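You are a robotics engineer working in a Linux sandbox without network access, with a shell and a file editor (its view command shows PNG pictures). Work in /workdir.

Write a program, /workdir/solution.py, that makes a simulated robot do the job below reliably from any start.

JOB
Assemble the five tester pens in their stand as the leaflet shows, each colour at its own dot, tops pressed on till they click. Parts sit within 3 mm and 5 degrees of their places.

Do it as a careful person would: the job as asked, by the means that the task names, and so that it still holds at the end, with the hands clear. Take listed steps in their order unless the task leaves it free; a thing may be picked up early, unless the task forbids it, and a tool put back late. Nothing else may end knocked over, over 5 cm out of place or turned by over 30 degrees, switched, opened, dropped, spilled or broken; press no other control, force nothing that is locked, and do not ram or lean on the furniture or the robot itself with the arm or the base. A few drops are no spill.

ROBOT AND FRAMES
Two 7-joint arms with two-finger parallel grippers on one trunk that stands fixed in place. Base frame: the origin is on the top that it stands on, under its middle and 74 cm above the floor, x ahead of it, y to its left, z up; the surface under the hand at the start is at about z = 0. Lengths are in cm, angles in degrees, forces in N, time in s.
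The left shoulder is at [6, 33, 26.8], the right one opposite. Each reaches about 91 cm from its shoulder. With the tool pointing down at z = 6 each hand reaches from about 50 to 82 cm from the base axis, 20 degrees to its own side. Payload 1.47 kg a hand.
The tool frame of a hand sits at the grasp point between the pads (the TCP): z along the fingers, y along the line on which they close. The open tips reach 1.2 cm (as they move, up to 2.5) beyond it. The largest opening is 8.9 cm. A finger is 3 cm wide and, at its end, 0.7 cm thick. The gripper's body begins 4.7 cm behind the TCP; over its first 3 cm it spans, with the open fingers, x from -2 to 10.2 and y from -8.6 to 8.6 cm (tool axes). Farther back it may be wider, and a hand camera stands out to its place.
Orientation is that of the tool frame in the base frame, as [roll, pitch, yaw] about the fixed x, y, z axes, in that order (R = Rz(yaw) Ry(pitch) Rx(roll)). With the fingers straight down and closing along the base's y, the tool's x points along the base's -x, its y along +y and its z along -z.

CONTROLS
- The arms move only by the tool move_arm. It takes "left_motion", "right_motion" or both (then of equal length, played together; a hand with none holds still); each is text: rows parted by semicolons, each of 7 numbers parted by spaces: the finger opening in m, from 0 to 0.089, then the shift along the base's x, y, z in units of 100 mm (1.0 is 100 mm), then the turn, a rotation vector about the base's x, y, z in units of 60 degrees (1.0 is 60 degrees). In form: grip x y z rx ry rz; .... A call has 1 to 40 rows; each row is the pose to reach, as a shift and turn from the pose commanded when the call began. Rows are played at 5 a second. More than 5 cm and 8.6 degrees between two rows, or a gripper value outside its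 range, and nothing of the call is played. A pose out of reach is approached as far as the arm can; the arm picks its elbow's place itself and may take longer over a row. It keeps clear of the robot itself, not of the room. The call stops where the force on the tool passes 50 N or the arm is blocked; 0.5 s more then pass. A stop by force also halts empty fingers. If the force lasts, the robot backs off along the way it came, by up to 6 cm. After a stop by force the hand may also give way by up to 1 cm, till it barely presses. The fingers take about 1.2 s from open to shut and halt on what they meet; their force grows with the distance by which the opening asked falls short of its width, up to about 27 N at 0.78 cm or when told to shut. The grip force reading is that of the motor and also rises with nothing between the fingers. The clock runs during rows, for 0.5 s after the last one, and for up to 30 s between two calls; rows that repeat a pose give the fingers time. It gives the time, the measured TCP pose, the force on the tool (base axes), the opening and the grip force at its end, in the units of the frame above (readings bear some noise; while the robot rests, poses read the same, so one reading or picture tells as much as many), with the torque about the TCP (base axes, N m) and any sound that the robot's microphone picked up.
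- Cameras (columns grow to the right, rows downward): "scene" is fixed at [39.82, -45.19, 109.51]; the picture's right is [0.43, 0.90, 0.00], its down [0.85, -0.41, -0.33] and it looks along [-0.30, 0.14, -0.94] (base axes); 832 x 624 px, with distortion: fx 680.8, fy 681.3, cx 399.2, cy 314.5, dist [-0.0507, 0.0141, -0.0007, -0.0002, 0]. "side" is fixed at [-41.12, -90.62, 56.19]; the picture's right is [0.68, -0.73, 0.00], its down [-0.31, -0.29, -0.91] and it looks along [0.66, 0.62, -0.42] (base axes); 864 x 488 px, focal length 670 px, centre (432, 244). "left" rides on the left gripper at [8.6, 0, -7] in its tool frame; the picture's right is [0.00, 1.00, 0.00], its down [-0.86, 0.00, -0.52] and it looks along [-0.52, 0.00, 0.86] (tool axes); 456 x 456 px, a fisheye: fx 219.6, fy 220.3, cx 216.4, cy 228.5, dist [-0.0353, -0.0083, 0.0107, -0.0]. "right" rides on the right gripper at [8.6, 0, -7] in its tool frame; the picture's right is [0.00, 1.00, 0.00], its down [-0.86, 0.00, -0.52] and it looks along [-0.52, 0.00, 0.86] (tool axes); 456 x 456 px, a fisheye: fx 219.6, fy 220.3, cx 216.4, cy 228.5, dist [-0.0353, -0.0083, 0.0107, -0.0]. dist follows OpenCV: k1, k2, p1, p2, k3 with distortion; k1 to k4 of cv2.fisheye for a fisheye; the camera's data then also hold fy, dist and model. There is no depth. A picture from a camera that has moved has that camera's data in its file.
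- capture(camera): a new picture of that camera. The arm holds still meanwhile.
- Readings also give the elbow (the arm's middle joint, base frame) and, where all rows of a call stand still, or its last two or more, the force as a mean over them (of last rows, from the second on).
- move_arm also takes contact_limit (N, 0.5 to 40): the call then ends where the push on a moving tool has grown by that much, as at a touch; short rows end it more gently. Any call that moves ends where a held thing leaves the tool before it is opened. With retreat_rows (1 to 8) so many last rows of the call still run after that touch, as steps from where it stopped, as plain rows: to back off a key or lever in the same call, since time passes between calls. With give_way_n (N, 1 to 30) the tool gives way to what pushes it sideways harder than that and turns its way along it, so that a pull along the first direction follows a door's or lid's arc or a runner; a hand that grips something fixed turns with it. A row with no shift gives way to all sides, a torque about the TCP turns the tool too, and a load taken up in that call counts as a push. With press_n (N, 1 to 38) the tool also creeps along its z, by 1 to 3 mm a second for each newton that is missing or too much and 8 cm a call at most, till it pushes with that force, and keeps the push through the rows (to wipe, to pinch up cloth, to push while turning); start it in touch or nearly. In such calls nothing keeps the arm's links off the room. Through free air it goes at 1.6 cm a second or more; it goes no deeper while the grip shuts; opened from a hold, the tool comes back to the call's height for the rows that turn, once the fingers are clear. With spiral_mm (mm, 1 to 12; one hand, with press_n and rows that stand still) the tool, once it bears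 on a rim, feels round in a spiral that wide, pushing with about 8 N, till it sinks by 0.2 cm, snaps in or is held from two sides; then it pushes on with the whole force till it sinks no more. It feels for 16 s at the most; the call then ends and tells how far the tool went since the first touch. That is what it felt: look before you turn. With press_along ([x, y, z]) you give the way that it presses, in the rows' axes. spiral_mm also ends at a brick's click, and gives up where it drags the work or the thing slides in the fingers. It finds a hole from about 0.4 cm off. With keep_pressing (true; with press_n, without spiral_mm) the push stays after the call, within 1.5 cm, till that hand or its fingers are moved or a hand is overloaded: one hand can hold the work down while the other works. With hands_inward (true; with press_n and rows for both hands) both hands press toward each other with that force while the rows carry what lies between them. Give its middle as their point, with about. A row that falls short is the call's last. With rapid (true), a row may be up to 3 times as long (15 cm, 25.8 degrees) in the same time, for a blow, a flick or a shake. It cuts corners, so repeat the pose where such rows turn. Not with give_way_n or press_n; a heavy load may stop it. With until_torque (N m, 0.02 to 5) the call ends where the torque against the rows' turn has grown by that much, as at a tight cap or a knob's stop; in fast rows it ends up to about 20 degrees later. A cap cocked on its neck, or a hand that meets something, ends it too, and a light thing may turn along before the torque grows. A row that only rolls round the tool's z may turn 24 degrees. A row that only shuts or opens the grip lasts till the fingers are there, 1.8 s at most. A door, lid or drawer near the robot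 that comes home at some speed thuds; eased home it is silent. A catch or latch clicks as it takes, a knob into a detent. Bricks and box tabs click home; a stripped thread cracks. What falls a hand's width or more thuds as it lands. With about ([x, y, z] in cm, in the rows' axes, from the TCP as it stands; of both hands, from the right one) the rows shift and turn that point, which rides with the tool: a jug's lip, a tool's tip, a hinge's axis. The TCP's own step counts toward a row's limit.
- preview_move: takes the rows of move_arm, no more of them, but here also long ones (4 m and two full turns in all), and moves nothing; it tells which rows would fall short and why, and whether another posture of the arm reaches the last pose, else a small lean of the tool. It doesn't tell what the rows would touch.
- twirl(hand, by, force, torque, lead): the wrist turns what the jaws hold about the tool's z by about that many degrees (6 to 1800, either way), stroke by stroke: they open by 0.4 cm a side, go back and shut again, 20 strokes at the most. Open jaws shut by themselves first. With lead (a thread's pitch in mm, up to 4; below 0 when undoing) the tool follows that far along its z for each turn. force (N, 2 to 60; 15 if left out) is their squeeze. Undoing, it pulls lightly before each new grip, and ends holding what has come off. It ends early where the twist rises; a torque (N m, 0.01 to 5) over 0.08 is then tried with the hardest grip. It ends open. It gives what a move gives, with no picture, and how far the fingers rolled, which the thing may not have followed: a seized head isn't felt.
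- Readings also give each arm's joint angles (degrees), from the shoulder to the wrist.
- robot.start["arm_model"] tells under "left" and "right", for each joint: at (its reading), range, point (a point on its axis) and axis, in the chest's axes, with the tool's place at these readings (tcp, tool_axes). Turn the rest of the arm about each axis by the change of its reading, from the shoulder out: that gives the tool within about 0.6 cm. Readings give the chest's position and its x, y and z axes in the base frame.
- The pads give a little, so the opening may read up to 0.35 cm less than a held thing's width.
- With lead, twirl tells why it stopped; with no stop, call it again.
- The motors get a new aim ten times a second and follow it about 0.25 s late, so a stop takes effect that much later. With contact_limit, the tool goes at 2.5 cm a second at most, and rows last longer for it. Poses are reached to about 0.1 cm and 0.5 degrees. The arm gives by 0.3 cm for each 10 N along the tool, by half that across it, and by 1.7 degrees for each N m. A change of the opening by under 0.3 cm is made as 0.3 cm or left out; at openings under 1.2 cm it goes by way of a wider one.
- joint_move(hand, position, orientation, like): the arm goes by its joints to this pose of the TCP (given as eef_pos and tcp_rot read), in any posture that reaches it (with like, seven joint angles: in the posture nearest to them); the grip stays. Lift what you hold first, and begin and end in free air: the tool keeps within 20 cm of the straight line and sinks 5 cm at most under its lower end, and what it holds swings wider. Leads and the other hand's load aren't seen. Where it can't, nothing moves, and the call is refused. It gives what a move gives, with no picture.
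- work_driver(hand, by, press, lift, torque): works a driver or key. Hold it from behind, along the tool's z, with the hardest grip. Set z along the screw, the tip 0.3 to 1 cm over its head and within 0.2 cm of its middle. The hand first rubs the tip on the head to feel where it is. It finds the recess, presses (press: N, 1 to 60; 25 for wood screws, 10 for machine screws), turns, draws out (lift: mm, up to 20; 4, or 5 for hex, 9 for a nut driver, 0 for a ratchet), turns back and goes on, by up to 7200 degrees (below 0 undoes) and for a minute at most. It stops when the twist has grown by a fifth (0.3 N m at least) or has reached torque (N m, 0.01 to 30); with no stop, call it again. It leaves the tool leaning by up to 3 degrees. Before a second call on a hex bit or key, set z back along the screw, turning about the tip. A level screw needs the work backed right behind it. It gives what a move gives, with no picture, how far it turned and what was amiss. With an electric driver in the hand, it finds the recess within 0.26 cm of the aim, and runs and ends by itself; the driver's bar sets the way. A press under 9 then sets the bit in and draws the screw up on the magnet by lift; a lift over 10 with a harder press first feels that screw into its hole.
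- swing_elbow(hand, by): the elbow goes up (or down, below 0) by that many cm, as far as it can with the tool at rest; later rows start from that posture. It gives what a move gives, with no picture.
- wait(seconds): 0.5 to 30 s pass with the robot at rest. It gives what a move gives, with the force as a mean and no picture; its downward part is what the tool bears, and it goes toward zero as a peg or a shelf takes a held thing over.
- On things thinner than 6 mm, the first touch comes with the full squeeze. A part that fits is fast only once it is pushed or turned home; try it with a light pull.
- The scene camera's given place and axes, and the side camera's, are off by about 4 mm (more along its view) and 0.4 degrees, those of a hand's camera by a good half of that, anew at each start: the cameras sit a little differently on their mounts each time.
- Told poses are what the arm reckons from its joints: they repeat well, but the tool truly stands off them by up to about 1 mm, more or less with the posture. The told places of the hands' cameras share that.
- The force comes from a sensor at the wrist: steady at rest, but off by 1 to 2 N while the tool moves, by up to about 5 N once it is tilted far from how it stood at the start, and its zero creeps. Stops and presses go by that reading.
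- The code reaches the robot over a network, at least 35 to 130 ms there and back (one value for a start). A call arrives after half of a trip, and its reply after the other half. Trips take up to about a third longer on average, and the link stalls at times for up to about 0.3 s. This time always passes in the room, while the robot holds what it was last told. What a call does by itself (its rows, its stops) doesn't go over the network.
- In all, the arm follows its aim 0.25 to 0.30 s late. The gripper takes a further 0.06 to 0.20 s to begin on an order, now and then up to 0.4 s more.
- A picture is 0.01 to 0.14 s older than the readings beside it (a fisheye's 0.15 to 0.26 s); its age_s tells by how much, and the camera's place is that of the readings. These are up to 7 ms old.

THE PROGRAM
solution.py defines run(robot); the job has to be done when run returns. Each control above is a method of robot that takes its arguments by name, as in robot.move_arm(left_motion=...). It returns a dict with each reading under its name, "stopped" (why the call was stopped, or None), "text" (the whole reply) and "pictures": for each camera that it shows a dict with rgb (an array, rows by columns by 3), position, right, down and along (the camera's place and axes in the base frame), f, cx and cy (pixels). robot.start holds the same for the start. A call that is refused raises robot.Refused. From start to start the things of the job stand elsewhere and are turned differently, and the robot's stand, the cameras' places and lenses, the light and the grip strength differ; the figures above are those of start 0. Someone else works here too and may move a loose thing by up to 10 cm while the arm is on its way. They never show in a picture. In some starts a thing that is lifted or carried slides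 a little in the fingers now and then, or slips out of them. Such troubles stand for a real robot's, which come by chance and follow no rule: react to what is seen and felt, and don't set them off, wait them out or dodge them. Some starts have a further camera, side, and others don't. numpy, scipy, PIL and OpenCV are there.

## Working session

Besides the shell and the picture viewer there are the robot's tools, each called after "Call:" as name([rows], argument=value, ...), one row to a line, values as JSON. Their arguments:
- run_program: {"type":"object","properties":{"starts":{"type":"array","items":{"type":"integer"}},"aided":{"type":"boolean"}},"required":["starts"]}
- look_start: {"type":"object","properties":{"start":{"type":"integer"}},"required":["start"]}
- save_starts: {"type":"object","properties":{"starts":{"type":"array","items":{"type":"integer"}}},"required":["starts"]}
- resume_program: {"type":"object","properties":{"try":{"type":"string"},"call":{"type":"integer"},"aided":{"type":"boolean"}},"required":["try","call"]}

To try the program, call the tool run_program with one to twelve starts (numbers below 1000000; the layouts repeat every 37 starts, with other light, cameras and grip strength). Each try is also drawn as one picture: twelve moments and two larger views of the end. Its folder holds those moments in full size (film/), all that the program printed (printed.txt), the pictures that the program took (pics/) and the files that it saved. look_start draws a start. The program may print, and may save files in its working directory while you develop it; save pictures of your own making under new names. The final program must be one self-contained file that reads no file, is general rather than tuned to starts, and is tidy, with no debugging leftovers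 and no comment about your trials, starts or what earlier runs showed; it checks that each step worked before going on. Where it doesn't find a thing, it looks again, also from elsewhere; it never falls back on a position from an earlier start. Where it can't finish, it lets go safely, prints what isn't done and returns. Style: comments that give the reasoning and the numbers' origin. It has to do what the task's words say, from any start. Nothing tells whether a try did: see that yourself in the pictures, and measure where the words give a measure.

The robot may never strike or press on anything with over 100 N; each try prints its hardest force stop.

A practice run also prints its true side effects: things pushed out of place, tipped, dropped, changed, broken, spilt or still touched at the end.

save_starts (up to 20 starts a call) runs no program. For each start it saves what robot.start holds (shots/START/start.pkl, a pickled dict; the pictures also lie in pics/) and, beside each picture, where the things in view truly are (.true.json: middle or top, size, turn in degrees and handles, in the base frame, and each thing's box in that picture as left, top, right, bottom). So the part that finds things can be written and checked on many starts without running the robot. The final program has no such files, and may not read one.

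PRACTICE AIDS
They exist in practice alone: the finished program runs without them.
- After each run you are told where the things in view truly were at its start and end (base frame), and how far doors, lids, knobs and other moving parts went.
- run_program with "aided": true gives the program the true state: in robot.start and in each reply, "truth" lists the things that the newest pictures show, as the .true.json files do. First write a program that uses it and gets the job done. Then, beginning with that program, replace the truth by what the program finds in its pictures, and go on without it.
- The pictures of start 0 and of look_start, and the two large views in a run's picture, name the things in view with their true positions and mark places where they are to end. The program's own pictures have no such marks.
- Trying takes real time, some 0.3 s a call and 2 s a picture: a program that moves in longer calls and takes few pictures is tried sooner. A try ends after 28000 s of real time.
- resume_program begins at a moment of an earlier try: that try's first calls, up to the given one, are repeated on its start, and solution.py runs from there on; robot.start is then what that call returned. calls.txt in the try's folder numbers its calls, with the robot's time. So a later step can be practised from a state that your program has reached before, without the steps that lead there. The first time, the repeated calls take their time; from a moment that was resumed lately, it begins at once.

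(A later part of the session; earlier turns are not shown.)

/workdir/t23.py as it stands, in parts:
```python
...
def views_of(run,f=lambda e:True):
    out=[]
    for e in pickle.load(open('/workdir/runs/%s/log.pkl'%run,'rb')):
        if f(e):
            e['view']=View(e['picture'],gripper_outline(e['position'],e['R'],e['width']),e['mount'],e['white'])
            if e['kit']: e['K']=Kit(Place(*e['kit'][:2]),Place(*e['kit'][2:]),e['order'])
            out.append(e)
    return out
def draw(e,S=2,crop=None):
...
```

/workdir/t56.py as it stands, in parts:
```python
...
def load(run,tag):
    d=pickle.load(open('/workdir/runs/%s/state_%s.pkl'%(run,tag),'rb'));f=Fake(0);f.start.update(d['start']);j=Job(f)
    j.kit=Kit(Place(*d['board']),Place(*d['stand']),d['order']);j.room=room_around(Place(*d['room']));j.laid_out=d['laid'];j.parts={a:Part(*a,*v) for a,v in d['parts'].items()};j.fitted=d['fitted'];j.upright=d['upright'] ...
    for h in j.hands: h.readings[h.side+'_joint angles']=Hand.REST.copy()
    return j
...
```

```bash
cd /workdir && cat src/85_job.py src/90_run.py; cat dbg.py; cat t23.py; cat t56.py
```

```text
# ---------------------------------------------------------------- the job

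# Where to feel next for an opening that was missed, in steps along the pads (x) and across them (y). The pads centre
# a part across themselves, so most of the doubt lies along them.
PROBES = ((0, 0), (1, 0), (-1, 0), (0.5, 0.85), (-0.5, -0.85), (-0.5, 0.85), (0.5, -0.85), (2, 0), (-2, 0),
          (1.5, 0.85), (-1.5, -0.85), (-1.5, 0.85), (1.5, -0.85), (0, 1.7), (0, -1.7), (3, 0), (-3, 0))
PROBE_STEP = {'barrel': 0.5, 'refill': 0.4, 'top': 0.28}
# Where the fingertips close on a pen without and with its top: the height over the stand, and its width there.
UPPER_END = {'barrel': (6.2, 1.16), 'top': (7.9, 1.3)}
# A part counts as proud from about half the height by which it can stick: a barrel 2.4 cm, a top 0.8 cm.
PROUD = {'barrel': 1.2, 'top': 0.45}
# A part is given up after so many failed steps, or after so many looks that found it sitting wrong.
PATIENCE, CHECKS = 8, 5


class Job(Handling):
    def __init__(self, robot):
        super().__init__(robot)
        self.clicked, self.confirmed, self.checks = set(), set(), collections.Counter()

    def feel(self, hand, rim, depth, step):
        """Lowers the held part from over the rim. Gives how deep its tip got and whether it touched anything."""
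        hand.aim(hand.held.tip, rim + 0.6 * UP)
        reply = hand.shift(-(depth + 0.6) * UP, step=step, contact_limit=2.5)
        self.check_grip(hand)
        return rim[2] - hand.load.tip[2], bool(reply['stopped'])

    def press(self, hand, key, forces):
        """Presses down with rising force until the part clicks home. A top takes about 14 N."""
        for force in forces:
            if 'snap' not in hand.heard:
                hand.shift(np.zeros(3), rest=8, press_n=force, press_along=[0, 0, -1])
        if 'snap' in hand.heard:
            self.clicked.add(key)
        # This takes the load off the arm, which has also given way sideways under it.
        hand.shift(0.6 * UP)

    def insert(self, hand):
        """Feels for the opening and takes the held part into it."""
        kind, colour = key = hand.held.key
        across = unit(hand.R[:, 1] * [1, 1, 0])
        steps = PROBE_STEP[kind] * np.array([np.cross(UP, across), across])
        for probe in PROBES:
            rim = self.kit.hole(colour) + RIM[kind] * UP + probe @ steps
            if kind == 'barrel':
                if self.feel(hand, rim, DEPTH[kind], 0.4)[0] > 0.9:
                    return
            elif kind == 'refill':
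                # Beside the barrel the refill would come down on the stand, 7.4 cm below the rim.
                if self.feel(hand, rim, DEPTH[kind], 0.4)[0] > 8:
                    return
            else:
                depth, touched = self.feel(hand, rim, DEPTH[kind] + 0.6, 0.1)
                if touched and depth > 0.35:
                    self.press(hand, key, (15, 19))
                    # A top that slides between the pads is pushed home later. One that bears the force without
                    # a click is askew, or beside a leaning barrel with its shoulder on the rim.
                    if key in self.clicked or rim[2] - hand.load.tip[2] > depth + 0.2:
                        return
                    break
            hand.shift((rim[2] + 0.6 - hand.load.tip[2]) * UP, step=1.5)
        self.upright.discard(colour)
        raise Trouble('the %s found no way in' % hand.held.name)

    def carry(self, hand, width):
        """Brings the held part over its place, and gives the tool's pose for it at full depth."""
        return self.visit(easiest(self.fittings(hand, hand.held, width)), 'stand with the ' + hand.held.name)[1]

    def fit(self, key, bound):
        kind, colour = key
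        option = self.plan(self.parts[key], square_holds(self.parts[key]), self.on_to_stand, bound)
        if not option:
            return False
        hand, width = option.hand, option.hold.width
        self.take(option)
        goal = self.carry(hand, width)
        if not self.unmoved(self.stand_in(hand.look())):
            self.find_stand_again([hand])
            goal = self.carry(hand, width)
        hand.reach(goal.position + (DEPTH[kind] + 0.6) * UP, goal.R, contact_limit=6)
        self.insert(hand)
        if kind == 'barrel':
            # Its shoulder catches on the hole's edge while it is gripped; it slides home between loosened pads.
            hand.set_opening(width + 0.3)
        self.let_go(hand, self.kit.fitted(*key), width + 0.8, 7)
        self.fitted.add(key)
        self.unsure.discard(key)
        if kind == 'refill':
            # It hardly shows through the barrel; the depth that it was felt to reach has to do.
            self.confirmed.add(key)
        elif kind == 'top' and key not in self.clicked:
            self.confirm(key)
        return True

    def confirm(self, key):
        """Looks whether all fitted parts of this one's kind sit right. One that stands proud or hasn't clicked is
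        pushed home. A pen is stood straight if its top seems off by half of the 0.3 cm allowed; a little more is
        put down to the camera each time that this has been done. Little shows of a barrel in its hole, so where
        the pictures don't tell, the fingers feel for it."""
        keys = [other for other in PARTS if other[0] == key[0] and other in self.fitted]
        self.checks.update(set(keys) - self.confirmed)
        views, top = self.pen_views(), key[0] == 'top'
        if len(views) < 2:
            self.find_stand_again()
            raise Trouble('the pens do not show plainly')
        self.confirmed.difference_update(keys)
        for key, offset in [(key, self.off_seat(key, views)) for key in keys]:
            proud = offset is not None and (offset[2] > PROUD[key[0]] or top and key not in self.clicked)
            askew = offset is None or top and (proud or np.hypot(*offset[:2]) > 0.11 + 0.04 * self.checks[key])
            if proud:
                self.push_home(key)
            if askew:
                self.straighten(key)
            if not (askew if top else proud):
                self.confirmed.add(key)
        return True

    def from_above(self, colour, height, sides, opening):
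        """Brings a hand over a pen, for its fingertips to come straight down to that height over the stand."""
        position = self.kit.hole(colour) + (height + finger_reach(opening)) * UP
        holds = [Hold(None, position, tool_axes(-UP, side), opening, opening, 0) for side in sides]
        return self.visit(easiest(self.options(self.hands, holds, 5, self.obstacles(*pen(colour)))), colour + ' pen')

    def push_home(self, key):
        """Presses a part into its seat with the shut fingertips, for when it stuck or slid between the pads."""
        kind, colour = key
        hand, hold = self.from_above(colour, SEAT[kind] + SHAPES[kind][-1][1] + 2.5, heading(np.arange(4) * 90), 0)
        hand.heard = ''
        self.lower(hand, hold)
        if hand.shift(-2.8 * UP, step=0.2, contact_limit=2.5)['stopped']:
            self.press(hand, key, (16, 22) if kind == 'top' else (5,))
        hand.shift(5 * UP)

    def straighten(self, key):
        """A barrel may lean by 5 degrees in its hole, 0.8 cm at the rim, and is too clear to see which way.
        Closing the fingers on its rim or its top, across the row and then along it, stands it up."""
        kind, colour = key
        height, width = UPPER_END[kind]
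        for side in self.kit.stand.axes.T[1::-1]:
            hand, hold = self.from_above(colour, height, (side, -side), width + 2.1)
            self.lower(hand, hold)
            hand.set_opening(width - 0.4)
            found = hand.width > width - 0.25
            hand.set_opening(width + 1)
            hand.shift(5 * UP)
            if not found:
                if not self.find_stand_again():
                    for record in (self.fitted, self.confirmed, self.clicked):
                        record.discard(key)
                    del self.parts[key]
                    self.last_seen.pop(key, None)
                raise Trouble('the fingers missed the %s %s' % key[::-1])
        self.upright.add(colour)
        return True

    def recover(self):
        """Gets the hands clear and empty. What a hand holds goes back where it was or else to a free spot; for a top
        that lay, perhaps propped on something, the free spot is better."""
        for hand in self.hands:
            if hand.position[2] < 20:
                hand.shift(min(20 - hand.position[2], HOVER) * UP, contact_limit=8)
            lay = hand.held and hand.held.kind == 'top' and not self.taken.part.upright
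            for release in ((self.lay_down, self.put_back) if lay else (self.put_back, self.lay_down)) * 2:
                try:
                    self.check_grip(hand)
                    if hand.held:
                        release(hand)
                except Trouble as trouble:
                    print('Setback:', trouble)

    def pending(self):
        """The parts to fit, or else to check, next: all barrels, then all refills, then all tops, as the leaflet
        has it. The row is filled from its right end, where the barrels' holds leave the least choice."""
        colours = self.kit.order[::-1]
        for kind in SHAPES:
            keys = [(kind, colour) for colour in colours]
            unchecked = self.fitted - self.confirmed if kind in UPPER_END else ()
            todo = ([key for key in keys if key not in self.fitted and self.setbacks[key] < PATIENCE]
                    or [key for key in keys if key in unchecked and self.checks[key] < CHECKS])
            if todo:
                return sorted(todo, key=lambda key: int(self.setbacks[key]))
            colours = [key[1] for key in keys if key in self.fitted]
        return []

    def steps(self, todo):
        """What could be done next, in order of preference. Parts that can be taken as they lie go first, which
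        makes room for the rest."""
        if todo[0] in self.fitted:
            yield self.confirm, todo[0]
        if self.doubtful:
            yield lambda key: self.review() or True, todo[0]
        for key in todo[::-1]:
            if key[0] != 'barrel' and key[1] not in self.upright:
                yield lambda key: self.straighten(('barrel', key[1])), key
        for key in todo:
            if key in self.unsure or key not in self.parts:
                yield lambda key: self.inspect(key) or True, key
        sure_fit, any_fit, sure_move, any_move = (functools.partial(step, bound=bound)
                                                  for step in (self.fit, self.move_out) for bound in (9, 30))
        pad_sweep, edge_sweep = (functools.partial(self.sweep, poses=poses) for poses in (pad_pushes, edge_pushes))
        near, far = (functools.partial(self.slide_board, within=cm, pushes=n) for cm, n in ((15, 1), (24, 3)))
        # Tops lie about at the start, and other parts after a mishap; only these stand to gain from being moved first.
        # Each part makes its pen taller, so it waits while another one lies at the foot of that pen.
        awkward = [key for key in todo if key not in self.laid_out
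                   and (key[0] == 'top' or self.setbacks[key] >= 1 and not self.parts[key].upright)]
        ready = [key for key in todo if set(todo).intersection(self.loose_near(self.kit.hole(key[1]), 7)) <= {key}]
        for step, keys in ((any_fit, [key for key in ready if key not in awkward]), (sure_fit, ready),
                           (sure_move, awkward), (near, awkward), (pad_sweep, awkward), (any_fit, ready),
                           (any_move, awkward), (edge_sweep, awkward), (far, awkward),
                           (any_fit, todo), (any_move, todo), (far, todo)):
            yield from ((step, key) for key in keys)

    def advance(self, todo):
        for step, key in self.steps(todo):
            self.aimed, self.prospects = [], {}
            try:
                if step(key):
                    self.setbacks[key] += 0.25 * (key not in self.fitted and bool(self.aimed))
                    return
            except Trouble as trouble:
                print('Setback:', trouble)
                self.setbacks[key] += 1
                self.shunned += self.aimed
                self.unsure.add(key)
                self.laid_out.discard(key)
                self.recover()
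                return
        self.setbacks.update(todo * 2)
        self.unsure.update(todo)

    def work(self):
        for _ in range(3):
            try:
                self.survey()
            except Trouble as trouble:
                print('Setback:', trouble)
            else:
                while self.pending():
                    self.advance(self.pending())
                return

    def leave(self):
        """Opens the fingers low over the table if a part could not be set down, and draws both arms back."""
        for hand in self.hands:
            if hand.held:
                hand.shift(-min(hand.position[2], 24) * UP, step=0.7, contact_limit=2.5)
                self.let_go(hand, hand.load, hand.width + 1, HOVER)
            if not hand.parked:
                hand.travel(Hand.REST, self.obstacles())
def run(robot):
    job = Job(robot)
    for stage in (job.work, job.leave):
        try:
            stage()
        except Exception as trouble:  # Whatever went wrong, the hands still have to let go and draw back.
            print('Stopped:', trouble)
    missing = ['%s %s' % key[::-1] for key in PARTS if key not in job.confirmed]
    print('Not known to sit right: ' + ', '.join(missing) if missing else 'All five pens are assembled.')
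import pickle,time,traceback,inspect
np.set_printoptions(precision=2,suppress=True,linewidth=170)
class Spy:
    def __init__(s,r): s.r=r; s.start=r.start; s.Refused=r.Refused; s.log=[]; s.n=0; s.truth={}; s.v=False; s.last=None; s.all=[]
    def __getattr__(s,name):
        def f(**k):
            s.n+=1
            try: L=getattr(s.r,name)(**k)
            except s.r.Refused as e:
                h=[h for h in JOB.hands if h.side==k.get('hand')]
                s.all.append('#%d REFUSED %s %s'%(s.n,np.round(k.get('like',0)),e));print('  #%d'%s.n,'REFUSED',k.get('hand'),'' if h else str(e)[:150]);raise
            if name=='capture': s.truth={t['name'].replace('pen ','').replace('bare ',''):t for t in L.get('truth',[])}
            elif name!='wait':
                h=k.get('hand') or ('left' if 'left_motion' in k else 'right')
                ex=[l for l in L['text'].split('\n') if not l.startswith(('left_','right_','chest','time','head','left joints','right joints'))]
                s.last=' '.join(map(str,['  #%d'%s.n,name[:4],h[0],L[h+'_eef_pos'],'F',L[h+'_force'],'w',L[h+'_width'],[e[:110] for e in ex]]))
                s.all.append(s.last+' '+inspect.stack()[2].function+' '+inspect.stack()[3].function+' '+str(L[h+'_joint angles']))
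                if name=='joint_move' and np.abs(np.array(L[h+'_joint angles'])-k['like']).max()>25: print('  #%d other posture'%s.n,np.round(k['like']),np.round(L[h+'_joint angles']))
                if s.v or [l for l in ex if l!='heard: snap' and 'changed by as much' not in l]: print(s.last)
            return L
        return f
def wrap(cls,name,after=None,before=None):
    old=getattr(cls,name)
    def f(self,*a,**k):
        if before: before(self,*a,**k)
        r=old(self,*a,**k)
        if after: after(self,r,*a,**k)
        return r
    setattr(cls,name,f)
def off(part):
    t=SPY.truth.get(part.name)
    return '?' if t is None else '%s tilt %d'%(np.array(t['centre'])-part.centre,t['tilt'])
def on_look(hand,view):
    tag=inspect.stack()[2].function
    SPY.log.append(dict(n=SPY.n,tag=tag,side=hand.side,picture=view.picture,position=hand.position,R=hand.R,width=hand.width,mount=hand.mount,white=hand.white,truth=SPY.truth,held=hand.held and (hand.held.key,hand.held.tip,hand.held.axis),
       parts={k:(p.tip,p.axis) for k,p in JOB.parts.items()},cur=CUR[0],order=JOB.kit and JOB.kit.order,kit=JOB.kit and (JOB.kit.board.origin.copy(),JOB.kit.board.yaw,JOB.kit.stand.origin.copy(),JOB.kit.stand.yaw)))
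    if hand.held:
        t=SPY.truth.get(hand.held.name)
        if t:
            e=(np.array(t['centre'])-hand.load.centre)@hand.R
            if np.linalg.norm(e)>.33 or abs(t['tilt']-np.degrees(np.arccos(abs(hand.load.axis[2]))))>3 and abs(t['tilt']-90)>6: print('  #%d'%SPY.n,'HELD off',hand.held.name,e,'tilt',t['tilt'])
    for k in JOB.fitted:
        p=JOB.parts[k];t=SPY.truth.get(p.name)
        if t and k[0]=='top' and not JOB.doubtful:
            bad=t['tilt']>1 or np.linalg.norm(np.array(t['centre'])-p.centre)>.33
            if bad!=(k in BAD): BAD.symmetric_difference_update([k]);print('  #%d'%SPY.n,'LEANS' if bad else 'straight',p.name,off(p))
CUR=[None];BAD=set();BEFORE={}
def on_take(job,o,**k):
    p=o.hold.part;CUR[0]=p.key;t=SPY.truth.get(p.name)
    if p.kind!='barrel' and not p.upright and (p.kind!='top' or o.effort>9 or t and np.linalg.norm(t['centre']-p.centre)>.3): print('#%d'%SPY.n,'take',*p.key,o.hand.side[0],np.array(o.hold.style),'c%.1f/%.0f'%(o.hold.cost,o.effort),'op %.1f'%o.hold.opening,off(p))
def on_glance(j,r,hand,p):
    t=SPY.truth.get(p.name)
    if r is None or t and np.linalg.norm(t['centre']-r.centre)>.3: print('  #%d GLANCE'%SPY.n,p.name,r and r.centre-p.centre,off(r or p))
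def on_update(j,r,views,keys,*_):
    for k in keys:
        a,b=BEFORE.get(k),j.parts.get(k)
        if a and b is None: print('  #%d LOST'%SPY.n,*k)
        elif a and len(BEFORE)>5 and SPY.truth.get(b.name) and np.linalg.norm(SPY.truth[b.name]['centre']-b.centre)>.35: print('  #%d WRONG'%SPY.n,*k,off(b))
def on_off(j,r,k,views):
    t=SPY.truth.get('%s %s'%k[::-1]);tr=t and np.array(t['centre'])-j.kit.fitted(*k).centre
    if (r is None or abs(r[2])>.3 or np.linalg.norm(r[:2])>.15) if k[0]=='top' else (r is not None and r[2]>.8 or len(views)<3): print('  #%d seat'%SPY.n,*k,len(views),r,'true',tr)
def on_advance(j,todo):
    dump(j,todo[0][0])
    if todo[0][0]=='top' or sum(j.setbacks.values())>=1: dump(j,str(SPY.n))
def hooks():
    wrap(Hand,'look',on_look);wrap(Job,'take',before=on_take);wrap(Job,'glance',on_glance)
    wrap(Job,'feel',lambda j,r,*a:FEEL.append('%.2f%s'%(r[0],'*' if r[1] else '')))
    wrap(Job,'insert',lambda j,r,*a:len(FEEL)>1 and print('  #%d feel'%SPY.n,CUR[0],*FEEL),lambda *a:FEEL.clear())
    wrap(Job,'press',lambda j,r,h,k,*a:k in j.clicked or print('  #%d NO SNAP'%SPY.n,CUR[0],*FEEL))
    wrap(Job,'survey',lambda j,r:len(j.parts)<15 and print('#%d'%SPY.n,'survey misses',[k for k in PARTS if k not in j.parts]))
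    #wrap(Job,'find_stand_again',lambda j,r,*a:j.doubtful and print('  STAND',j.kit.stand.origin,'%.1f'%j.kit.stand.yaw,'board',j.kit.board.origin,'%.1f'%j.kit.board.yaw))
    wrap(Job,'off_seat',on_off)
    wrap(Job,'straighten',before=lambda j,k:k[0]=='top' and print('  #%d straighten'%SPY.n,*k))
    for n in ('search','push_home'): wrap(Job,n,before=lambda j,k,n=n:print('  #%d'%SPY.n,n,*k))
    wrap(Job,'update',on_update,lambda j,*a:(BEFORE.clear(),BEFORE.update(j.parts)))
    wrap(Job,'advance',before=on_advance)
    wrap(Job,'inspect_height',lambda j,r,k:(j.parts[k] is not BEFORE.get('h')) and print('  #%d PROPPED'%SPY.n,*k,BEFORE['h'].centre,j.parts[k].centre,off(j.parts[k])),lambda j,k:BEFORE.update(h=j.parts[k]))
    wrap(Job,'push',lambda j,r,o,way,f:print('#%d'%SPY.n,'push',o.hand.side[0],np.array(o.hold.style),way[:2],'f',f,'c%.1f'%o.cost,'gone %.1f'%r))
    wrap(Job,'recover',before=lambda j:print(SPY.last[:90]))
    wrap(Job,'review',lambda j,r:print('  #%d review'%SPY.n,'stand',j.kit.stand.origin,'%.1f'%j.kit.stand.yaw,'board',j.kit.board.origin,'%.1f'%j.kit.board.yaw))
DUMPED=set()
def dump(j,tag):
    if tag in DUMPED: return
    DUMPED.add(tag)
    k=j.kit
    pickle.dump(dict(n=SPY.n,laid=j.laid_out,room=(j.room[0].zones[2].centre+39.7*j.room[0].zones[2].axes[:,0],bearing(j.room[0].zones[2].axes[:,0])),board=(k.board.origin,k.board.yaw),stand=(k.stand.origin,k.stand.yaw),order=k.order,parts={a:(p.tip,p.axis) for a,p in j.parts.items()},fitted=j.fitted,confirmed=j.confirmed,clicked=j.clicked,upright=j.upright,unsure=j.unsure,slid=j.slides,home=j.board_home,sob=(j.stand_on_board.origin,j.stand_on_board.yaw),doubtful=j.doubtful,last_seen=j.last_seen,
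      hands=[(h.mount,h.white,h.opening) for h in j.hands],start={a:SPY.start[a] for a in ('arm_model','chest position')}),open('state_%s.pkl'%tag,'wb'))
def restore(robot,path):
    global SPY,JOB
    d=pickle.load(open(path,'rb'));SPY=Spy(robot);SPY.n=d['n'];SPY.start=dict(robot.start,**d['start']);hooks();j=JOB=Job(SPY)
    j.kit=Kit(Place(*d['board']),Place(*d['stand']),d['order']);j.room=room_around(Place(*d.get('room',d['board'])));j.laid_out=d.get('laid',set());j.parts={a:Part(*a,*v) for a,v in d['parts'].items()};j.fitted=d['fitted'];j.upright=d['upright'];j.confirmed=d.get('confirmed',{k for k in j.fitted if k[0]!='top'});j.clicked=d.get('clicked',set(j.fitted));j.unsure=d.get('unsure',set(j.parts)-j.fitted);j.slides=int(d.get('slid',0));j.board_home=d.get('home',d['board'][0]);j.stand_on_board=Place(*d.get('sob',d['stand']));j.doubtful=d.get('doubtful',False);j.last_seen=d.get('last_seen',{})
    for h,(m,w,o) in zip(j.hands,d['hands']): h.mount,h.white,h.opening=m,w,o
    return j
def finish(f):
    try: f()
    except Exception: print(traceback.format_exc()[-900:])
    try: JOB.leave()
    except Exception: print(traceback.format_exc()[-500:])
    print('END missing',[k for k in PARTS if k not in JOB.confirmed],'n',SPY.n,'cpu %d'%time.process_time())
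    pickle.dump(SPY.log,open('log.pkl','wb'));open('all.txt','w').write('\n'.join(SPY.all))
FEEL=[]
def run(robot):
    global SPY,JOB
    SPY=Spy(robot);hooks();JOB=Job(SPY)
    finish(JOB.work)
from t14 import *
def views_of(run,f=lambda e:True):
    out=[]
    for e in pickle.load(open('/workdir/runs/%s/log.pkl'%run,'rb')):
        if f(e):
            e['view']=View(e['picture'],gripper_outline(e['position'],e['R'],e['width']),e['mount'],e['white'])
            if e['kit']: e['K']=Kit(Place(*e['kit'][:2]),Place(*e['kit'][2:]),e['order'])
            out.append(e)
    return out
def draw(e,S=2,crop=None):
    v=e['view'];im=cv2.resize(np.ascontiguousarray(e['picture']['rgb'][...,::-1]),None,fx=S,fy=S,interpolation=cv2.INTER_CUBIC)
    for b in e['K'].wood+[e['K'].holder,e['K'].plate]:
        c=np.array([(1,1),(1,-1),(-1,-1),(-1,1),(1,1)])
        P=np.concatenate([b.centre+np.linspace(np.append(a,1)*b.half,np.append(d,1)*b.half,30)@b.axes.T for a,d in zip(c,c[1:])])
        for p in ((v.project(P[v.sees(P)])+.5)*S).astype(int): cv2.circle(im,p.tolist(),1,(255,0,255),-1)
    for k,(t,a) in e['parts'].items():
        P=Part(*k,t,a);P=P.at(np.array([0,P.length]))
        if v.sees(P).any() and k[0]=='top':
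            p=((v.project(P)+.5)*S).astype(int);cv2.line(im,p[0].tolist(),p[1].tolist(),(255,255,0),1);cv2.circle(im,p[1].tolist(),3,(255,255,0),1)
    cv2.putText(im,'%d %s'%(e['n'],e['tag']),(4,16),0,.6,(0,255,255))
    return im
if __name__=='__main__':
    ns=[int(a) for a in sys.argv[2:]]
    cv2.imwrite('v/a.png',np.hstack([draw(e) for e in views_of(sys.argv[1],lambda e:e['n'] in ns)]))
from off import *
def load(run,tag):
    d=pickle.load(open('/workdir/runs/%s/state_%s.pkl'%(run,tag),'rb'));f=Fake(0);f.start.update(d['start']);j=Job(f)
    j.kit=Kit(Place(*d['board']),Place(*d['stand']),d['order']);j.room=room_around(Place(*d['room']));j.laid_out=d['laid'];j.parts={a:Part(*a,*v) for a,v in d['parts'].items()};j.fitted=d['fitted'];j.upright=d['upright'];j.board_home=d['home']
    for h in j.hands: h.readings[h.side+'_joint angles']=Hand.REST.copy()
    return j
if __name__=='__main__':
    j=load('049_start142',656);p=j.parts['top','blue'];print(p.centre,p.axis,j.kit.stand.origin)
    solids=j.around(p,p.key)
    for g in by_style(square_holds(p)):
        h=g[0];cl=clear_holds([h],solids)
        st=standing_holds(h.held,j.kit.hole('blue')+6.6*UP,h.width);so=j.obstacles(p.key,*j.fitted.intersection(pen('blue')));c2=clear_holds(st,so)
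        print(h.style,len(cl),len(c2),[(hd.side,len(j.options([hd],cl,HOVER,solids)),len(j.fittings(hd,h.held,h.width))) for hd in j.hands])
```

```bash
cd /workdir && cat > t80.py <<'E'
from t23 import *
E=views_of(sys.argv[1],lambda e:e['n']<70)
for e in E: print(e['n'],e['tag'],e['side'],e['position'],e['kit'] and (e['kit'][0].round(1),round(e['kit'][1],1),e['kit'][2].round(1),round(e['kit'][3],1)))
ims=[draw(e,1) for e in E if e['kit']]
while len(ims)%4: ims.append(ims[0]*0)
cv2.imwrite('v/a.png',np.vstack([np.hstack(ims[i:i+4]) for i in range(0,len(ims),4)]))
E
OMP_NUM_THREADS=1 python t80.py 058_start324; python - <<'E'
import pickle
d=pickle.load(open('/workdir/runs/058_start324/state_barrel.pkl','rb'))
print(d['board'],d['stand'],d['parts'].keys())
for k,v in d['parts'].items(): print(k,v[0].round(1),v[1].round(2))
E
```

```text
8 look_at right [27.82 -7.78 34.71] None
11 look_at right [22.71  7.05 34.77] None
14 look_at right [25.28 -0.3  16.73] (array([22.2, -5.8,  0.9]), np.int64(0), array([21. , -4.6,  5.9]), np.int64(0))
17 look_at right [26.9  -9.02 15.89] (array([22.2, -5.8,  0.9]), np.int64(0), array([21. , -4.6,  5.9]), np.int64(0))
22 look_at right [22.77 -4.   18.2 ] (array([22.2, -5.8,  0.9]), np.int64(0), array([21. , -4.6,  5.9]), np.int64(0))
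25 look_at right [26.32 -7.62 16.69] (array([22.2, -5.8,  0.9]), np.int64(0), array([21. , -4.6,  5.9]), np.int64(0))
28 look_at right [ 25.99 -27.08  15.61] (array([22.2, -5.8,  0.9]), np.int64(0), array([20.8, -4.5,  5.9]), np.float64(-0.1))
31 look_at right [ 26.02 -37.19  15.64] (array([22.2, -5.8,  0.9]), np.int64(0), array([20.8, -4.5,  5.9]), np.float64(-0.1))
34 look_at right [ 23.31 -49.61  15.63] (array([22.2, -5.8,  0.9]), np.int64(0), array([20.8, -4.5,  5.9]), np.float64(-0.1))
39 look_at left [23.8   0.79 16.74] (array([22.2, -5.8,  0.9]), np.int64(0), array([20.8, -4.5,  5.9]), np.float64(-0.1))
43 look_at left [26.67 -8.88 15.89] (array([22.2, -5.8,  0.9]), np.int64(0), array([20.8, -4.5,  5.9]), np.float64(-0.1))
48 look_at left [24.09 -3.32 17.85] (array([22.2, -5.8,  0.9]), np.int64(0), array([20.8, -4.5,  5.9]), np.float64(-0.1))
51 look_at left [26.65 -2.93 16.82] (array([22.2, -5.8,  0.9]), np.int64(0), array([20.8, -4.5,  5.9]), np.float64(-0.1))
54 look_at left [24.76  9.94 15.58] (array([22.2, -5.8,  0.9]), np.int64(0), array([20.8, -4.5,  5.9]), np.float64(-0.3))
61 look_at left [27.62 26.8  15.68] (array([22.2, -5.8,  0.9]), np.int64(0), array([20.8, -4.5,  5.9]), np.float64(-0.3))
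65 glance left [23.23 25.84 12.59] (array([21.8, -5.8,  0.9]), np.float64(-0.1), array([20.8, -4.5,  5.9]), np.float64(-0.3))
(array([21.81467173, -5.78777343,  0.93902049]), np.float64(-0.12021921490272276)) (array([20.84510088, -4.50384718,  5.93195243]), np.float64(-0.3037795628440677)) dict_keys([('barrel', 'red'), ('barrel', 'green'), ('barrel', 'blue'), ('barrel', 'orange'), ('barrel', 'black'), ('top', 'red'), ('top', 'blue'), ('top', 'green')])
('barrel', 'red') [16.  21.6  2.8] [ 1. -0.  0.]
('barrel', 'green') [15.9 13.2  2.8] [1. 0. 0.]
('barrel', 'blue') [16.  30.   2.8] [ 1.   -0.01  0.  ]
('barrel', 'orange') [16.  25.8  2.8] [ 1. -0.  0.]
('barrel', 'black') [15.9 17.5  2.8] [1. 0. 0.]
('top', 'red') [ 20.3 -33.6   1.6] [ 0.24 -0.97  0.  ]
('top', 'blue') [ 21.1 -34.    1.6] [0.08 1.   0.  ]
('top', 'green') [ 15.5 -21.6   1.6] [-0.46 -0.89  0.  ]
```

View /workdir/v/a.png

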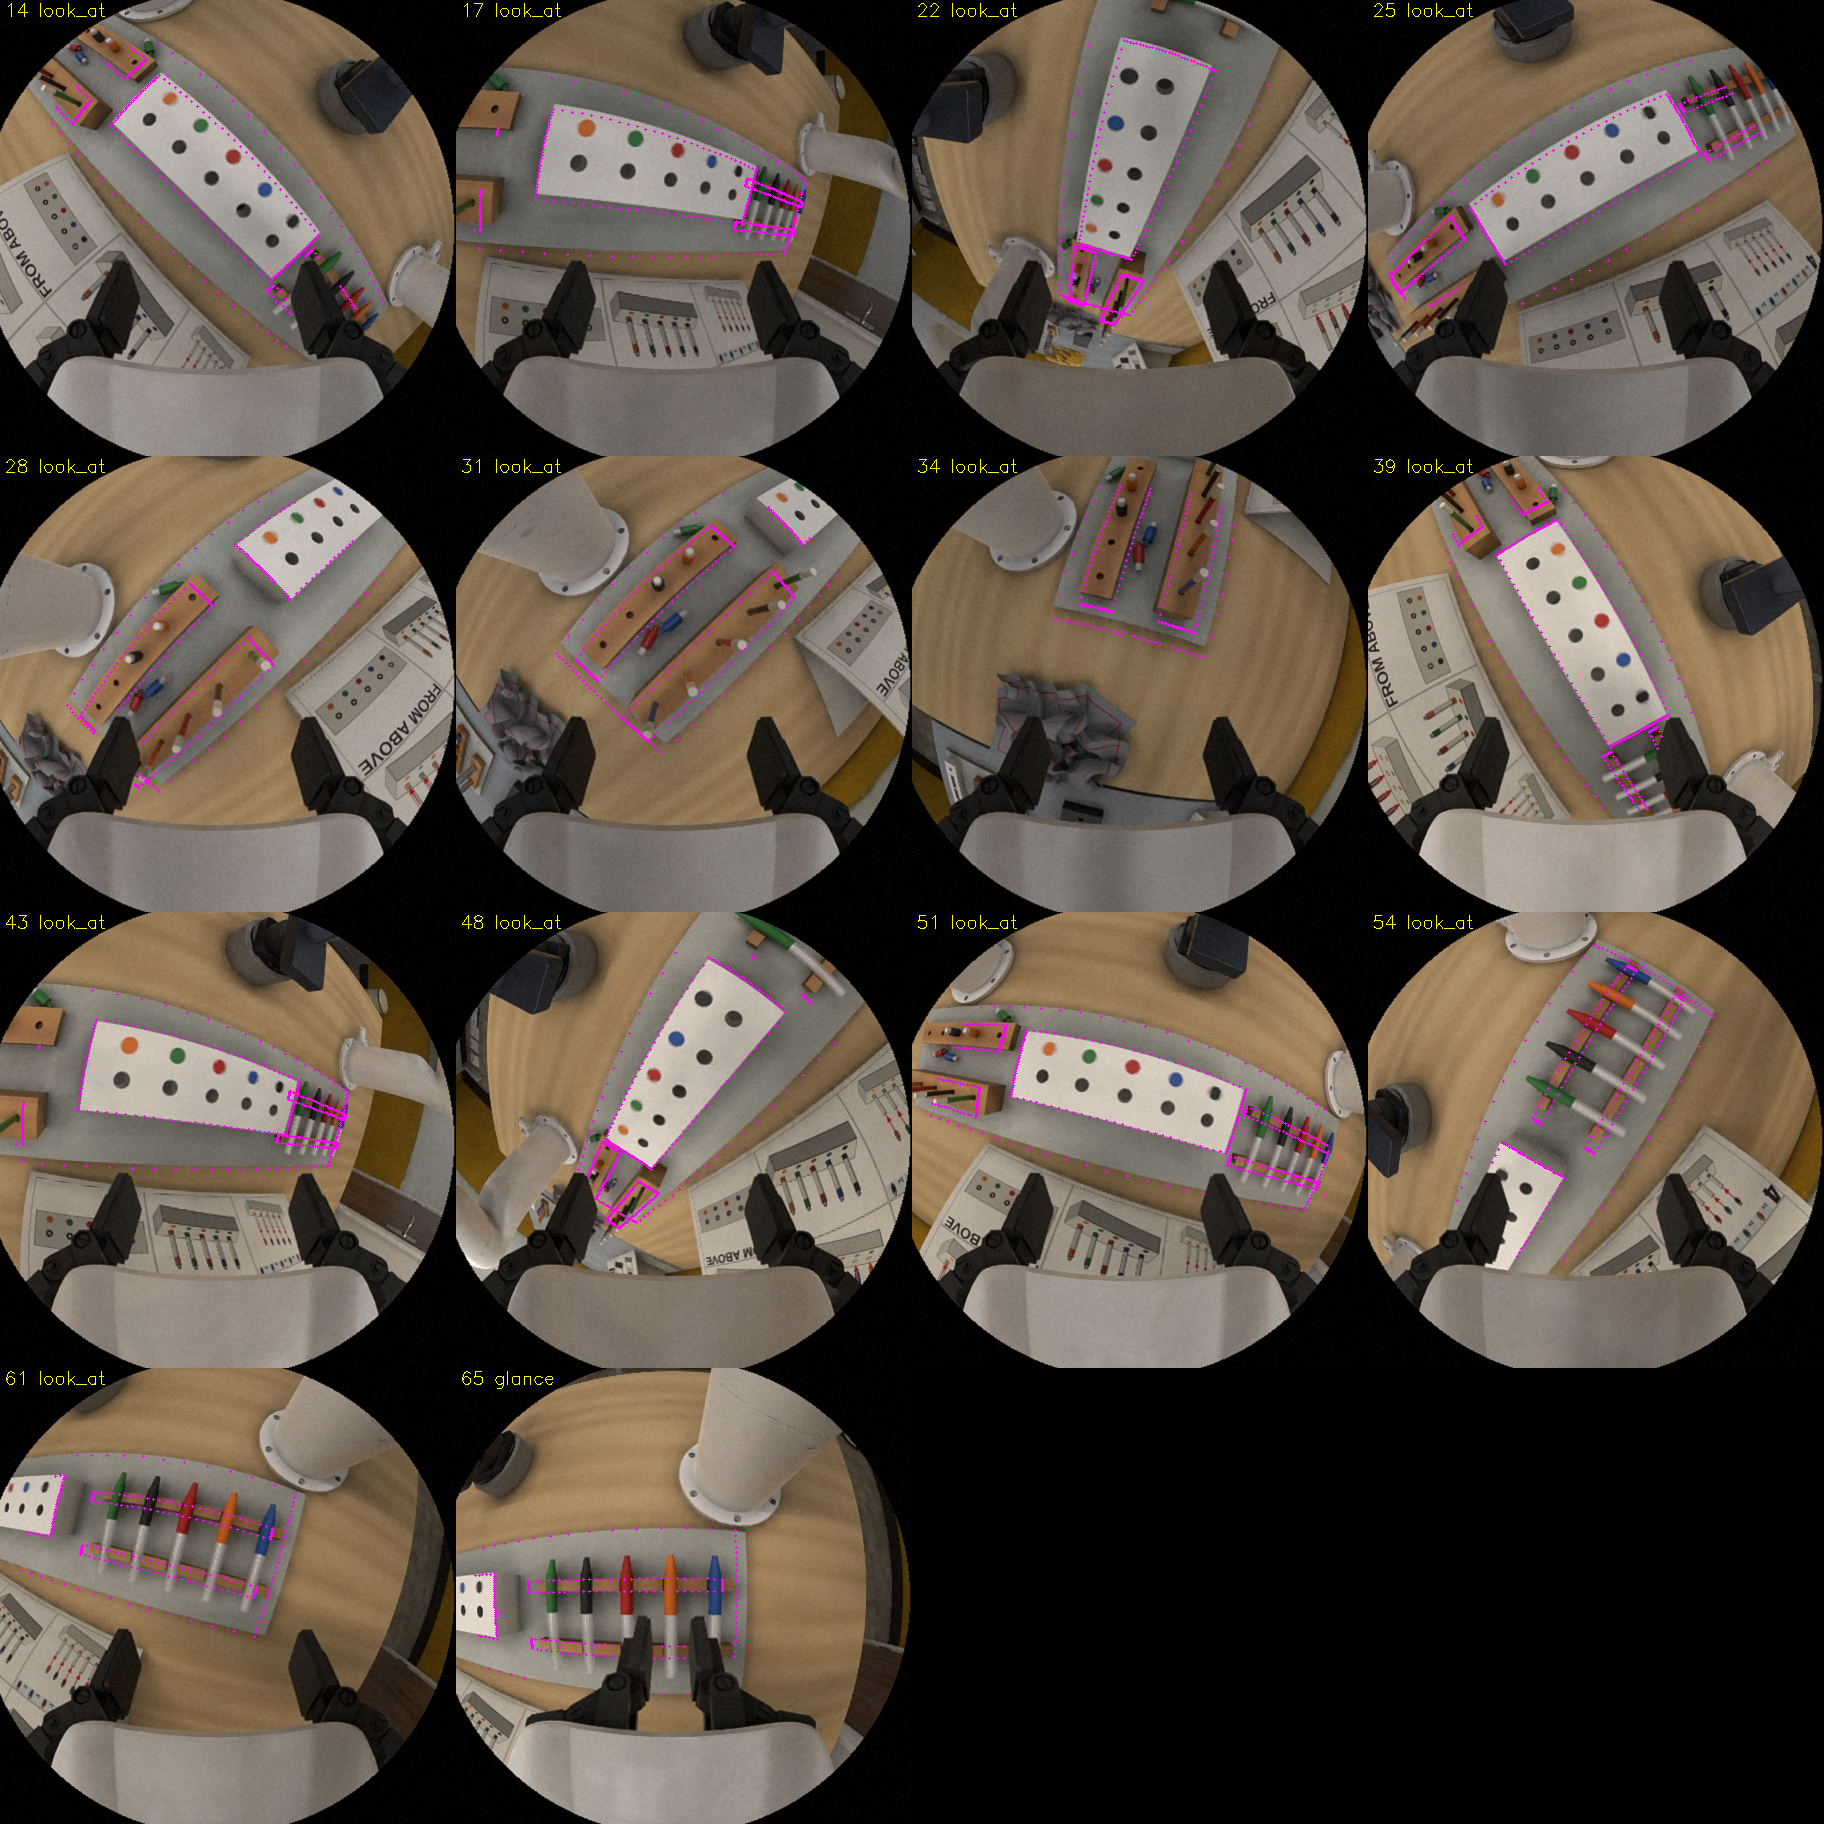

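```bash
cd /workdir && tail -52 runs/058_start324/printed.txt | cut -c1-220; grep -n "stopped\|heard" runs/058_start324/all.txt | cut -c1-220 | head -30; awk '{print $0}' runs/058_start324/calls.txt | sed -n '2700,2705p'
```

```text
Setback: the orange refill is not to be seen
  #3348 join r [23.04, 30.85, 17.51] F [1.2, -0.6, -1.0] w 2.13 []
  #3351 search refill green
Setback: the green refill is not to be seen
  #3460 join l [20.87, 39.43, 18.38] F [0.3, 1.4, -0.2] w 2.01 []
  #3463 search refill red
Setback: the red refill is not to be seen
  #3578 join l [24.33, 30.27, 17.02] F [0.4, 1.7, -0.2] w 2.01 []
  #3581 search refill blue
Setback: the blue refill is not to be seen
  #3700 join l [21.9, 40.64, 17.98] F [0.5, 1.5, 0.1] w 2.01 []
  #3703 search refill black
Setback: the black refill is not to be seen
  #3822 join l [21.87, 40.67, 18.04] F [0.5, 1.0, 0.1] w 2.01 []
  #3825 search refill orange
Setback: the orange refill is not to be seen
  #3941 join l [21.82, 40.67, 18.04] F [0.5, 1.1, 0.1] w 2.01 []
  #3944 search refill green
Setback: the green refill is not to be seen
  #4060 join l [21.84, 40.73, 18.04] F [0.6, 1.4, -0.1] w 2.01 []
  #4063 search refill red
Setback: the red refill is not to be seen
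  #4181 join l [21.86, 40.62, 18.03] F [0.8, 0.8, 0.1] w 2.01 []
  #4184 search refill blue
Setback: the blue refill is not to be seen
  #4297 join l [21.91, 40.69, 17.98] F [0.5, 1.1, 0.2] w 2.01 []
  #4300 search refill black
Setback: the black refill is not to be seen
  #4415 join l [21.88, 40.71, 18.01] F [0.7, 1.0, 0.1] w 2.01 []
  #4418 search refill orange
Setback: the orange refill is not to be seen
  #4534 join l [21.92, 40.65, 18.01] F [0.6, 1.1, 0.6] w 2.01 []
  #4537 search refill green
  #4622 LOST refill green
  #4622 search refill green
  #4702 LOST refill green
  #4702 search refill green
  #4780 LOST refill green
Setback: the green refill does not show plainly
  #4778 join r [30.67, 22.52, 9.04] F [1.1, -0.5, -1.6] w 2.17 []
  #4781 search refill red
Setback: the red refill is not to be seen
  #4899 join l [21.87, 40.66, 18.0] F [0.8, 1.7, 0.3] w 2.01 []
  #4902 search refill blue
Setback: the blue refill is not to be seen
  #5022 join l [24.33, 30.29, 17.0] F [1.0, 1.6, 0.3] w 2.01 []
  #5025 search refill black
  #5086 other posture [  5.  -4.  55. 128. -37.  81.  80.] [-10. -31.  22. 157.  -1.  87. 137.]
  #5086 join l [20.51, 33.36, 15.96] F [0.0, 2.1, -0.8] w 1.94 ['stopped (left hand): the held thing left the tool; the commanded pose is now the measured one']
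Setback: the left arm was stopped on its way
  #5086 join l [20.51, 33.36, 15.96] F [0.0, 2.1, -0.8] w 1.94 ['stopped (left hand): the 
END missing [('refill', 'black'), ('refill', 'blue'), ('refill', 'red'), ('refill', 'green'), ('refill', 'orange'), ('top', 'black'), ('top', 'blue'), ('top', 'red'), ('top', 'green'), ('top', 'orange')] n 5089 cpu 1023
44:  #78 move l [22.73, -11.34, 11.52] F [0.1, -0.4, 0.7] w 1.18 ['stopped in row 7 (left hand): the force on the tool changed by as much as was asked; the commanded pose now li'] feel f [75.1, 13.7, -27.6, 136.2, 86.4, 
83:  #125 move l [22.67, -3.03, 11.47] F [0.1, -0.4, 0.7] w 1.18 ['stopped in row 7 (left hand): the force on the tool changed by as much as was asked; the commanded pose now li'] feel f [85.0, 5.3, -46.9, 147.3, 78.4, 6
2606:  #5086 join l [20.51, 33.36, 15.96] F [0.0, 2.1, -0.8] w 1.94 ['stopped (left hand): the held thing left the tool; the commanded pose is now the measured one'] <genexpr> travel [-9.8, -31.4, 22.1, 156.9, -1.3, 87.3
2700 3751.9 s wait
2701 3752.0 s capture
2702 3755.0 s joint_move
2703 3756.6 s joint_move
2704 3758.9 s joint_move
2705 3761.1 s joint_move
```

```bash
cd /workdir && cat > t81.py <<'E'
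from t23 import *
last=None
for e in pickle.load(open('/workdir/runs/058_start324/log.pkl','rb')):
    t=e['truth']
    for nm in ('red barrel','red refill'):
        if nm in t and e['n']>250:
            c=np.array(t[nm]['centre'])
            if last is None: last={}
            if nm not in last or np.linalg.norm(c-last[nm])>.3: print(e['n'],e['side'],nm,c); last[nm]=c
E
OMP_NUM_THREADS=1 python t81.py
```

```text
256 right red barrel [21.7 -4.4  7.4]
256 right red refill [ 25.5 -30.4   6.6]
356 left red barrel [25.3 11.7  7.4]
356 left red refill [ 31.6 -13.8   6.5]
792 left red barrel [23.7 -0.7  7.4]
792 left red refill [ 28.  -26.7   6.5]
834 left red barrel [24.4 -0.1  7.4]
834 left red refill [ 29.2 -26.    6.5]
956 left red barrel [24.6  0.2  7.4]
956 left red refill [ 29.3 -25.7   6.5]
1192 left red barrel [25.5 13.3  7.4]
1192 left red refill [ 31.8 -12.1   6.6]
1255 right red barrel [22.8 12.8  8.4]
1258 right red barrel [25.8 13.1  7.4]
1310 left red barrel [25.7 13.6  7.4]
1310 left red refill [ 31.8 -11.7   6.5]
1733 right red barrel [21.2 13.2  8.6]
1736 right red barrel [24.1 13.2  7.4]
1791 left red refill [ 32.1 -11.5   6.6]
1859 right red barrel [21.5 13.5  8.4]
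1862 right red barrel [23.9 13.4  7.4]
1977 right red barrel [21.5 13.5  8.4]
1980 right red barrel [23.9 13.4  7.4]
2154 left red refill [ 32.1 -11.2   6.5]
2345 right red barrel [19.8 13.7  8.6]
2348 right red barrel [23.1 13.9  7.4]
2415 left red barrel [26.7 -1.   7.4]
2415 left red refill [ 30.1 -19.8   6.5]
2522 left red barrel [25.6 12.8  7.4]
2522 left red refill [29.8 -6.   6.5]
2874 left red barrel [25.8 18.6  7.4]
2874 left red refill [30.5 -0.2  6.6]
3324 right red barrel [25.4 18.4  7.4]
3324 right red refill [29.8 -0.3  6.6]
3453 left red barrel [25.3 21.   7.4]
3453 left red refill [29.9  2.5  6.5]
3773 left red barrel [25.2 20.5  7.4]
3937 left red barrel [25.8 28.   7.4]
3937 left red refill [31.3 10.2  6.5]
3998 right red barrel [28.9 32.7  7.4]
4601 left red barrel [28.4 32.1  7.4]
4729 left red barrel [28.5 31.8  7.4]
4834 right red barrel [29.2 33.6  7.4]
4895 left red barrel [29.2 36.7  7.4]
4895 left red refill [31.6 13.3  6.6]
5085 left red barrel [26.9 35.8  7.4]
5085 left red refill [29.1 13.2  6.5]
```

```bash
cd /workdir && cat > t81.py <<'E'
from t23 import *
for e in pickle.load(open('/workdir/runs/058_start324/log.pkl','rb')):
    t=e['truth']
    if 250<e['n']<365: print(e['n'],e['side'],e['position'].round(1),[(k,t[k]['centre']) for k in list(t)[:1]], [(k,t[k]['centre']) for k in t if k in('red barrel','red refill')])
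E
OMP_NUM_THREADS=1 python t81.py | cut -c1-200
```

```text
256 right [ 27.1 -25.9  16.7] [('black barrel', [21.5, 3.8, 7.4])] [('red barrel', [21.7, -4.4, 7.4]), ('red refill', [25.5, -30.4, 6.6])]
259 right [ 24.8 -28.5  17.7] [('black barrel', [21.5, 3.8, 7.4])] [('red barrel', [21.7, -4.4, 7.4]), ('red refill', [25.5, -30.4, 6.6])]
262 right [ 27.1 -16.7  17.7] [('black barrel', [21.5, 3.8, 7.4])] [('red barrel', [21.7, -4.4, 7.4]), ('red refill', [25.5, -30.4, 6.6])]
265 right [ 27.8 -47.8  17.6] [('black barrel', [21.5, 3.8, 7.4])] [('red barrel', [21.7, -4.4, 7.4]), ('red refill', [25.5, -30.4, 6.6])]
271 right [  3.5 -15.4  17.7] [('black barrel', [21.5, 3.8, 7.4])] [('red barrel', [21.7, -4.4, 7.4]), ('red refill', [25.5, -30.4, 6.6])]
277 right [ 13.  -50.8  17.7] [('black barrel', [21.5, 3.8, 7.4])] [('red barrel', [21.7, -4.4, 7.4]), ('red refill', [25.5, -30.4, 6.6])]
282 right [16.6 -2.7 17.7] [('black barrel', [21.5, 3.8, 7.4])] [('red barrel', [21.7, -4.4, 7.4]), ('red refill', [25.5, -30.4, 6.6])]
286 right [ 10.9 -11.   17.7] [('black barrel', [21.5, 3.8, 7.4])] [('red barrel', [21.7, -4.4, 7.4]), ('red refill', [25.5, -30.4, 6.6])]
290 right [27.1 11.3 17.6] [('black barrel', [21.5, 3.8, 7.4])] [('red barrel', [21.7, -4.4, 7.4]), ('red refill', [25.5, -30.4, 6.6])]
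293 right [13.2 11.2 17.6] [('black barrel', [21.5, 3.8, 7.4])] [('red barrel', [21.7, -4.4, 7.4]), ('red refill', [25.5, -30.4, 6.6])]
296 right [27.6 20.7 17.7] [('black barrel', [21.5, 3.8, 7.4])] [('red barrel', [21.7, -4.4, 7.4]), ('red refill', [25.5, -30.4, 6.6])]
299 right [19.  20.6 14.8] [('black barrel', [21.5, 3.8, 7.4])] [('red barrel', [21.7, -4.4, 7.4]), ('red refill', [25.5, -30.4, 6.6])]
302 right [25.  30.9 17.7] [('black barrel', [21.5, 3.8, 7.4])] [('red barrel', [21.7, -4.4, 7.4]), ('red refill', [25.5, -30.4, 6.6])]
308 left [17.4 31.8 15.4] [('black barrel', [21.5, 3.8, 7.4])] [('red barrel', [21.7, -4.4, 7.4]), ('red refill', [25.5, -30.4, 6.6])]
313 left [ 26.7 -25.7  16.6] [('black barrel', [21.5, 3.8, 7.4])] [('red barrel', [21.7, -4.4, 7.4]), ('red refill', [25.5, -30.4, 6.6])]
316 left [ 24.5 -27.9  17.8] [('black barrel', [21.5, 3.8, 7.4])] [('red barrel', [21.7, -4.4, 7.4]), ('red refill', [25.5, -30.4, 6.6])]
319 left [ 28.8 -18.2  18.3] [('black barrel', [21.5, 3.8, 7.4])] [('red barrel', [21.7, -4.4, 7.4]), ('red refill', [25.5, -30.4, 6.6])]
323 left [ 22.9 -41.7  17.5] [('black barrel', [21.5, 3.8, 7.4])] [('red barrel', [21.7, -4.4, 7.4]), ('red refill', [25.5, -30.4, 6.6])]
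327 left [22.8 -5.8 18.6] [('black barrel', [21.5, 3.8, 7.4])] [('red barrel', [21.7, -4.4, 7.4]), ('red refill', [25.5, -30.4, 6.6])]
330 left [22.6 10.  18.5] [('black barrel', [21.5, 3.8, 7.4])] [('red barrel', [21.7, -4.4, 7.4]), ('red refill', [25.5, -30.4, 6.6])]
333 left [21.  17.7 17.8] [('black barrel', [21.5, 3.8, 7.4])] [('red barrel', [21.7, -4.4, 7.4]), ('red refill', [25.5, -30.4, 6.6])]
336 left [29.  37.9 18.3] [('black barrel', [21.5, 3.8, 7.4])] [('red barrel', [21.7, -4.4, 7.4]), ('red refill', [25.5, -30.4, 6.6])]
342 left [ 26.6 -26.5  16.6] [('black barrel', [21.5, 3.8, 7.4])] [('red barrel', [21.7, -4.4, 7.4]), ('red refill', [25.5, -30.4, 6.6])]
345 left [ 23.  -28.4  17.5] [('black barrel', [21.5, 3.8, 7.4])] [('red barrel', [21.7, -4.4, 7.4]), ('red refill', [25.5, -30.4, 6.6])]
348 left [ 20.  -19.8  18.8] [('black barrel', [21.5, 3.8, 7.4])] [('red barrel', [21.7, -4.4, 7.4]), ('red refill', [25.5, -30.4, 6.6])]
352 left [ 21.9 -37.2  15. ] [('black barrel', [21.5, 3.8, 7.4])] [('red barrel', [21.7, -4.4, 7.4]), ('red refill', [25.5, -30.4, 6.6])]
356 left [28.3 -0.4 15.5] [('black barrel', [24.5, 19.9, 7.4])] [('red barrel', [25.3, 11.7, 7.4]), ('red refill', [31.6, -13.8, 6.5])]
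359 left [25.7 14.3 16.5] [('black barrel', [24.5, 19.9, 7.4])] [('red barrel', [25.3, 11.7, 7.4]), ('red refill', [31.6, -13.8, 6.5])]
362 left [25.7 28.3 16.5] [('black barrel', [24.5, 19.9, 7.4])] [('red barrel', [25.3, 11.7, 7.4]), ('red refill', [31.6, -13.8, 6.5])]
```

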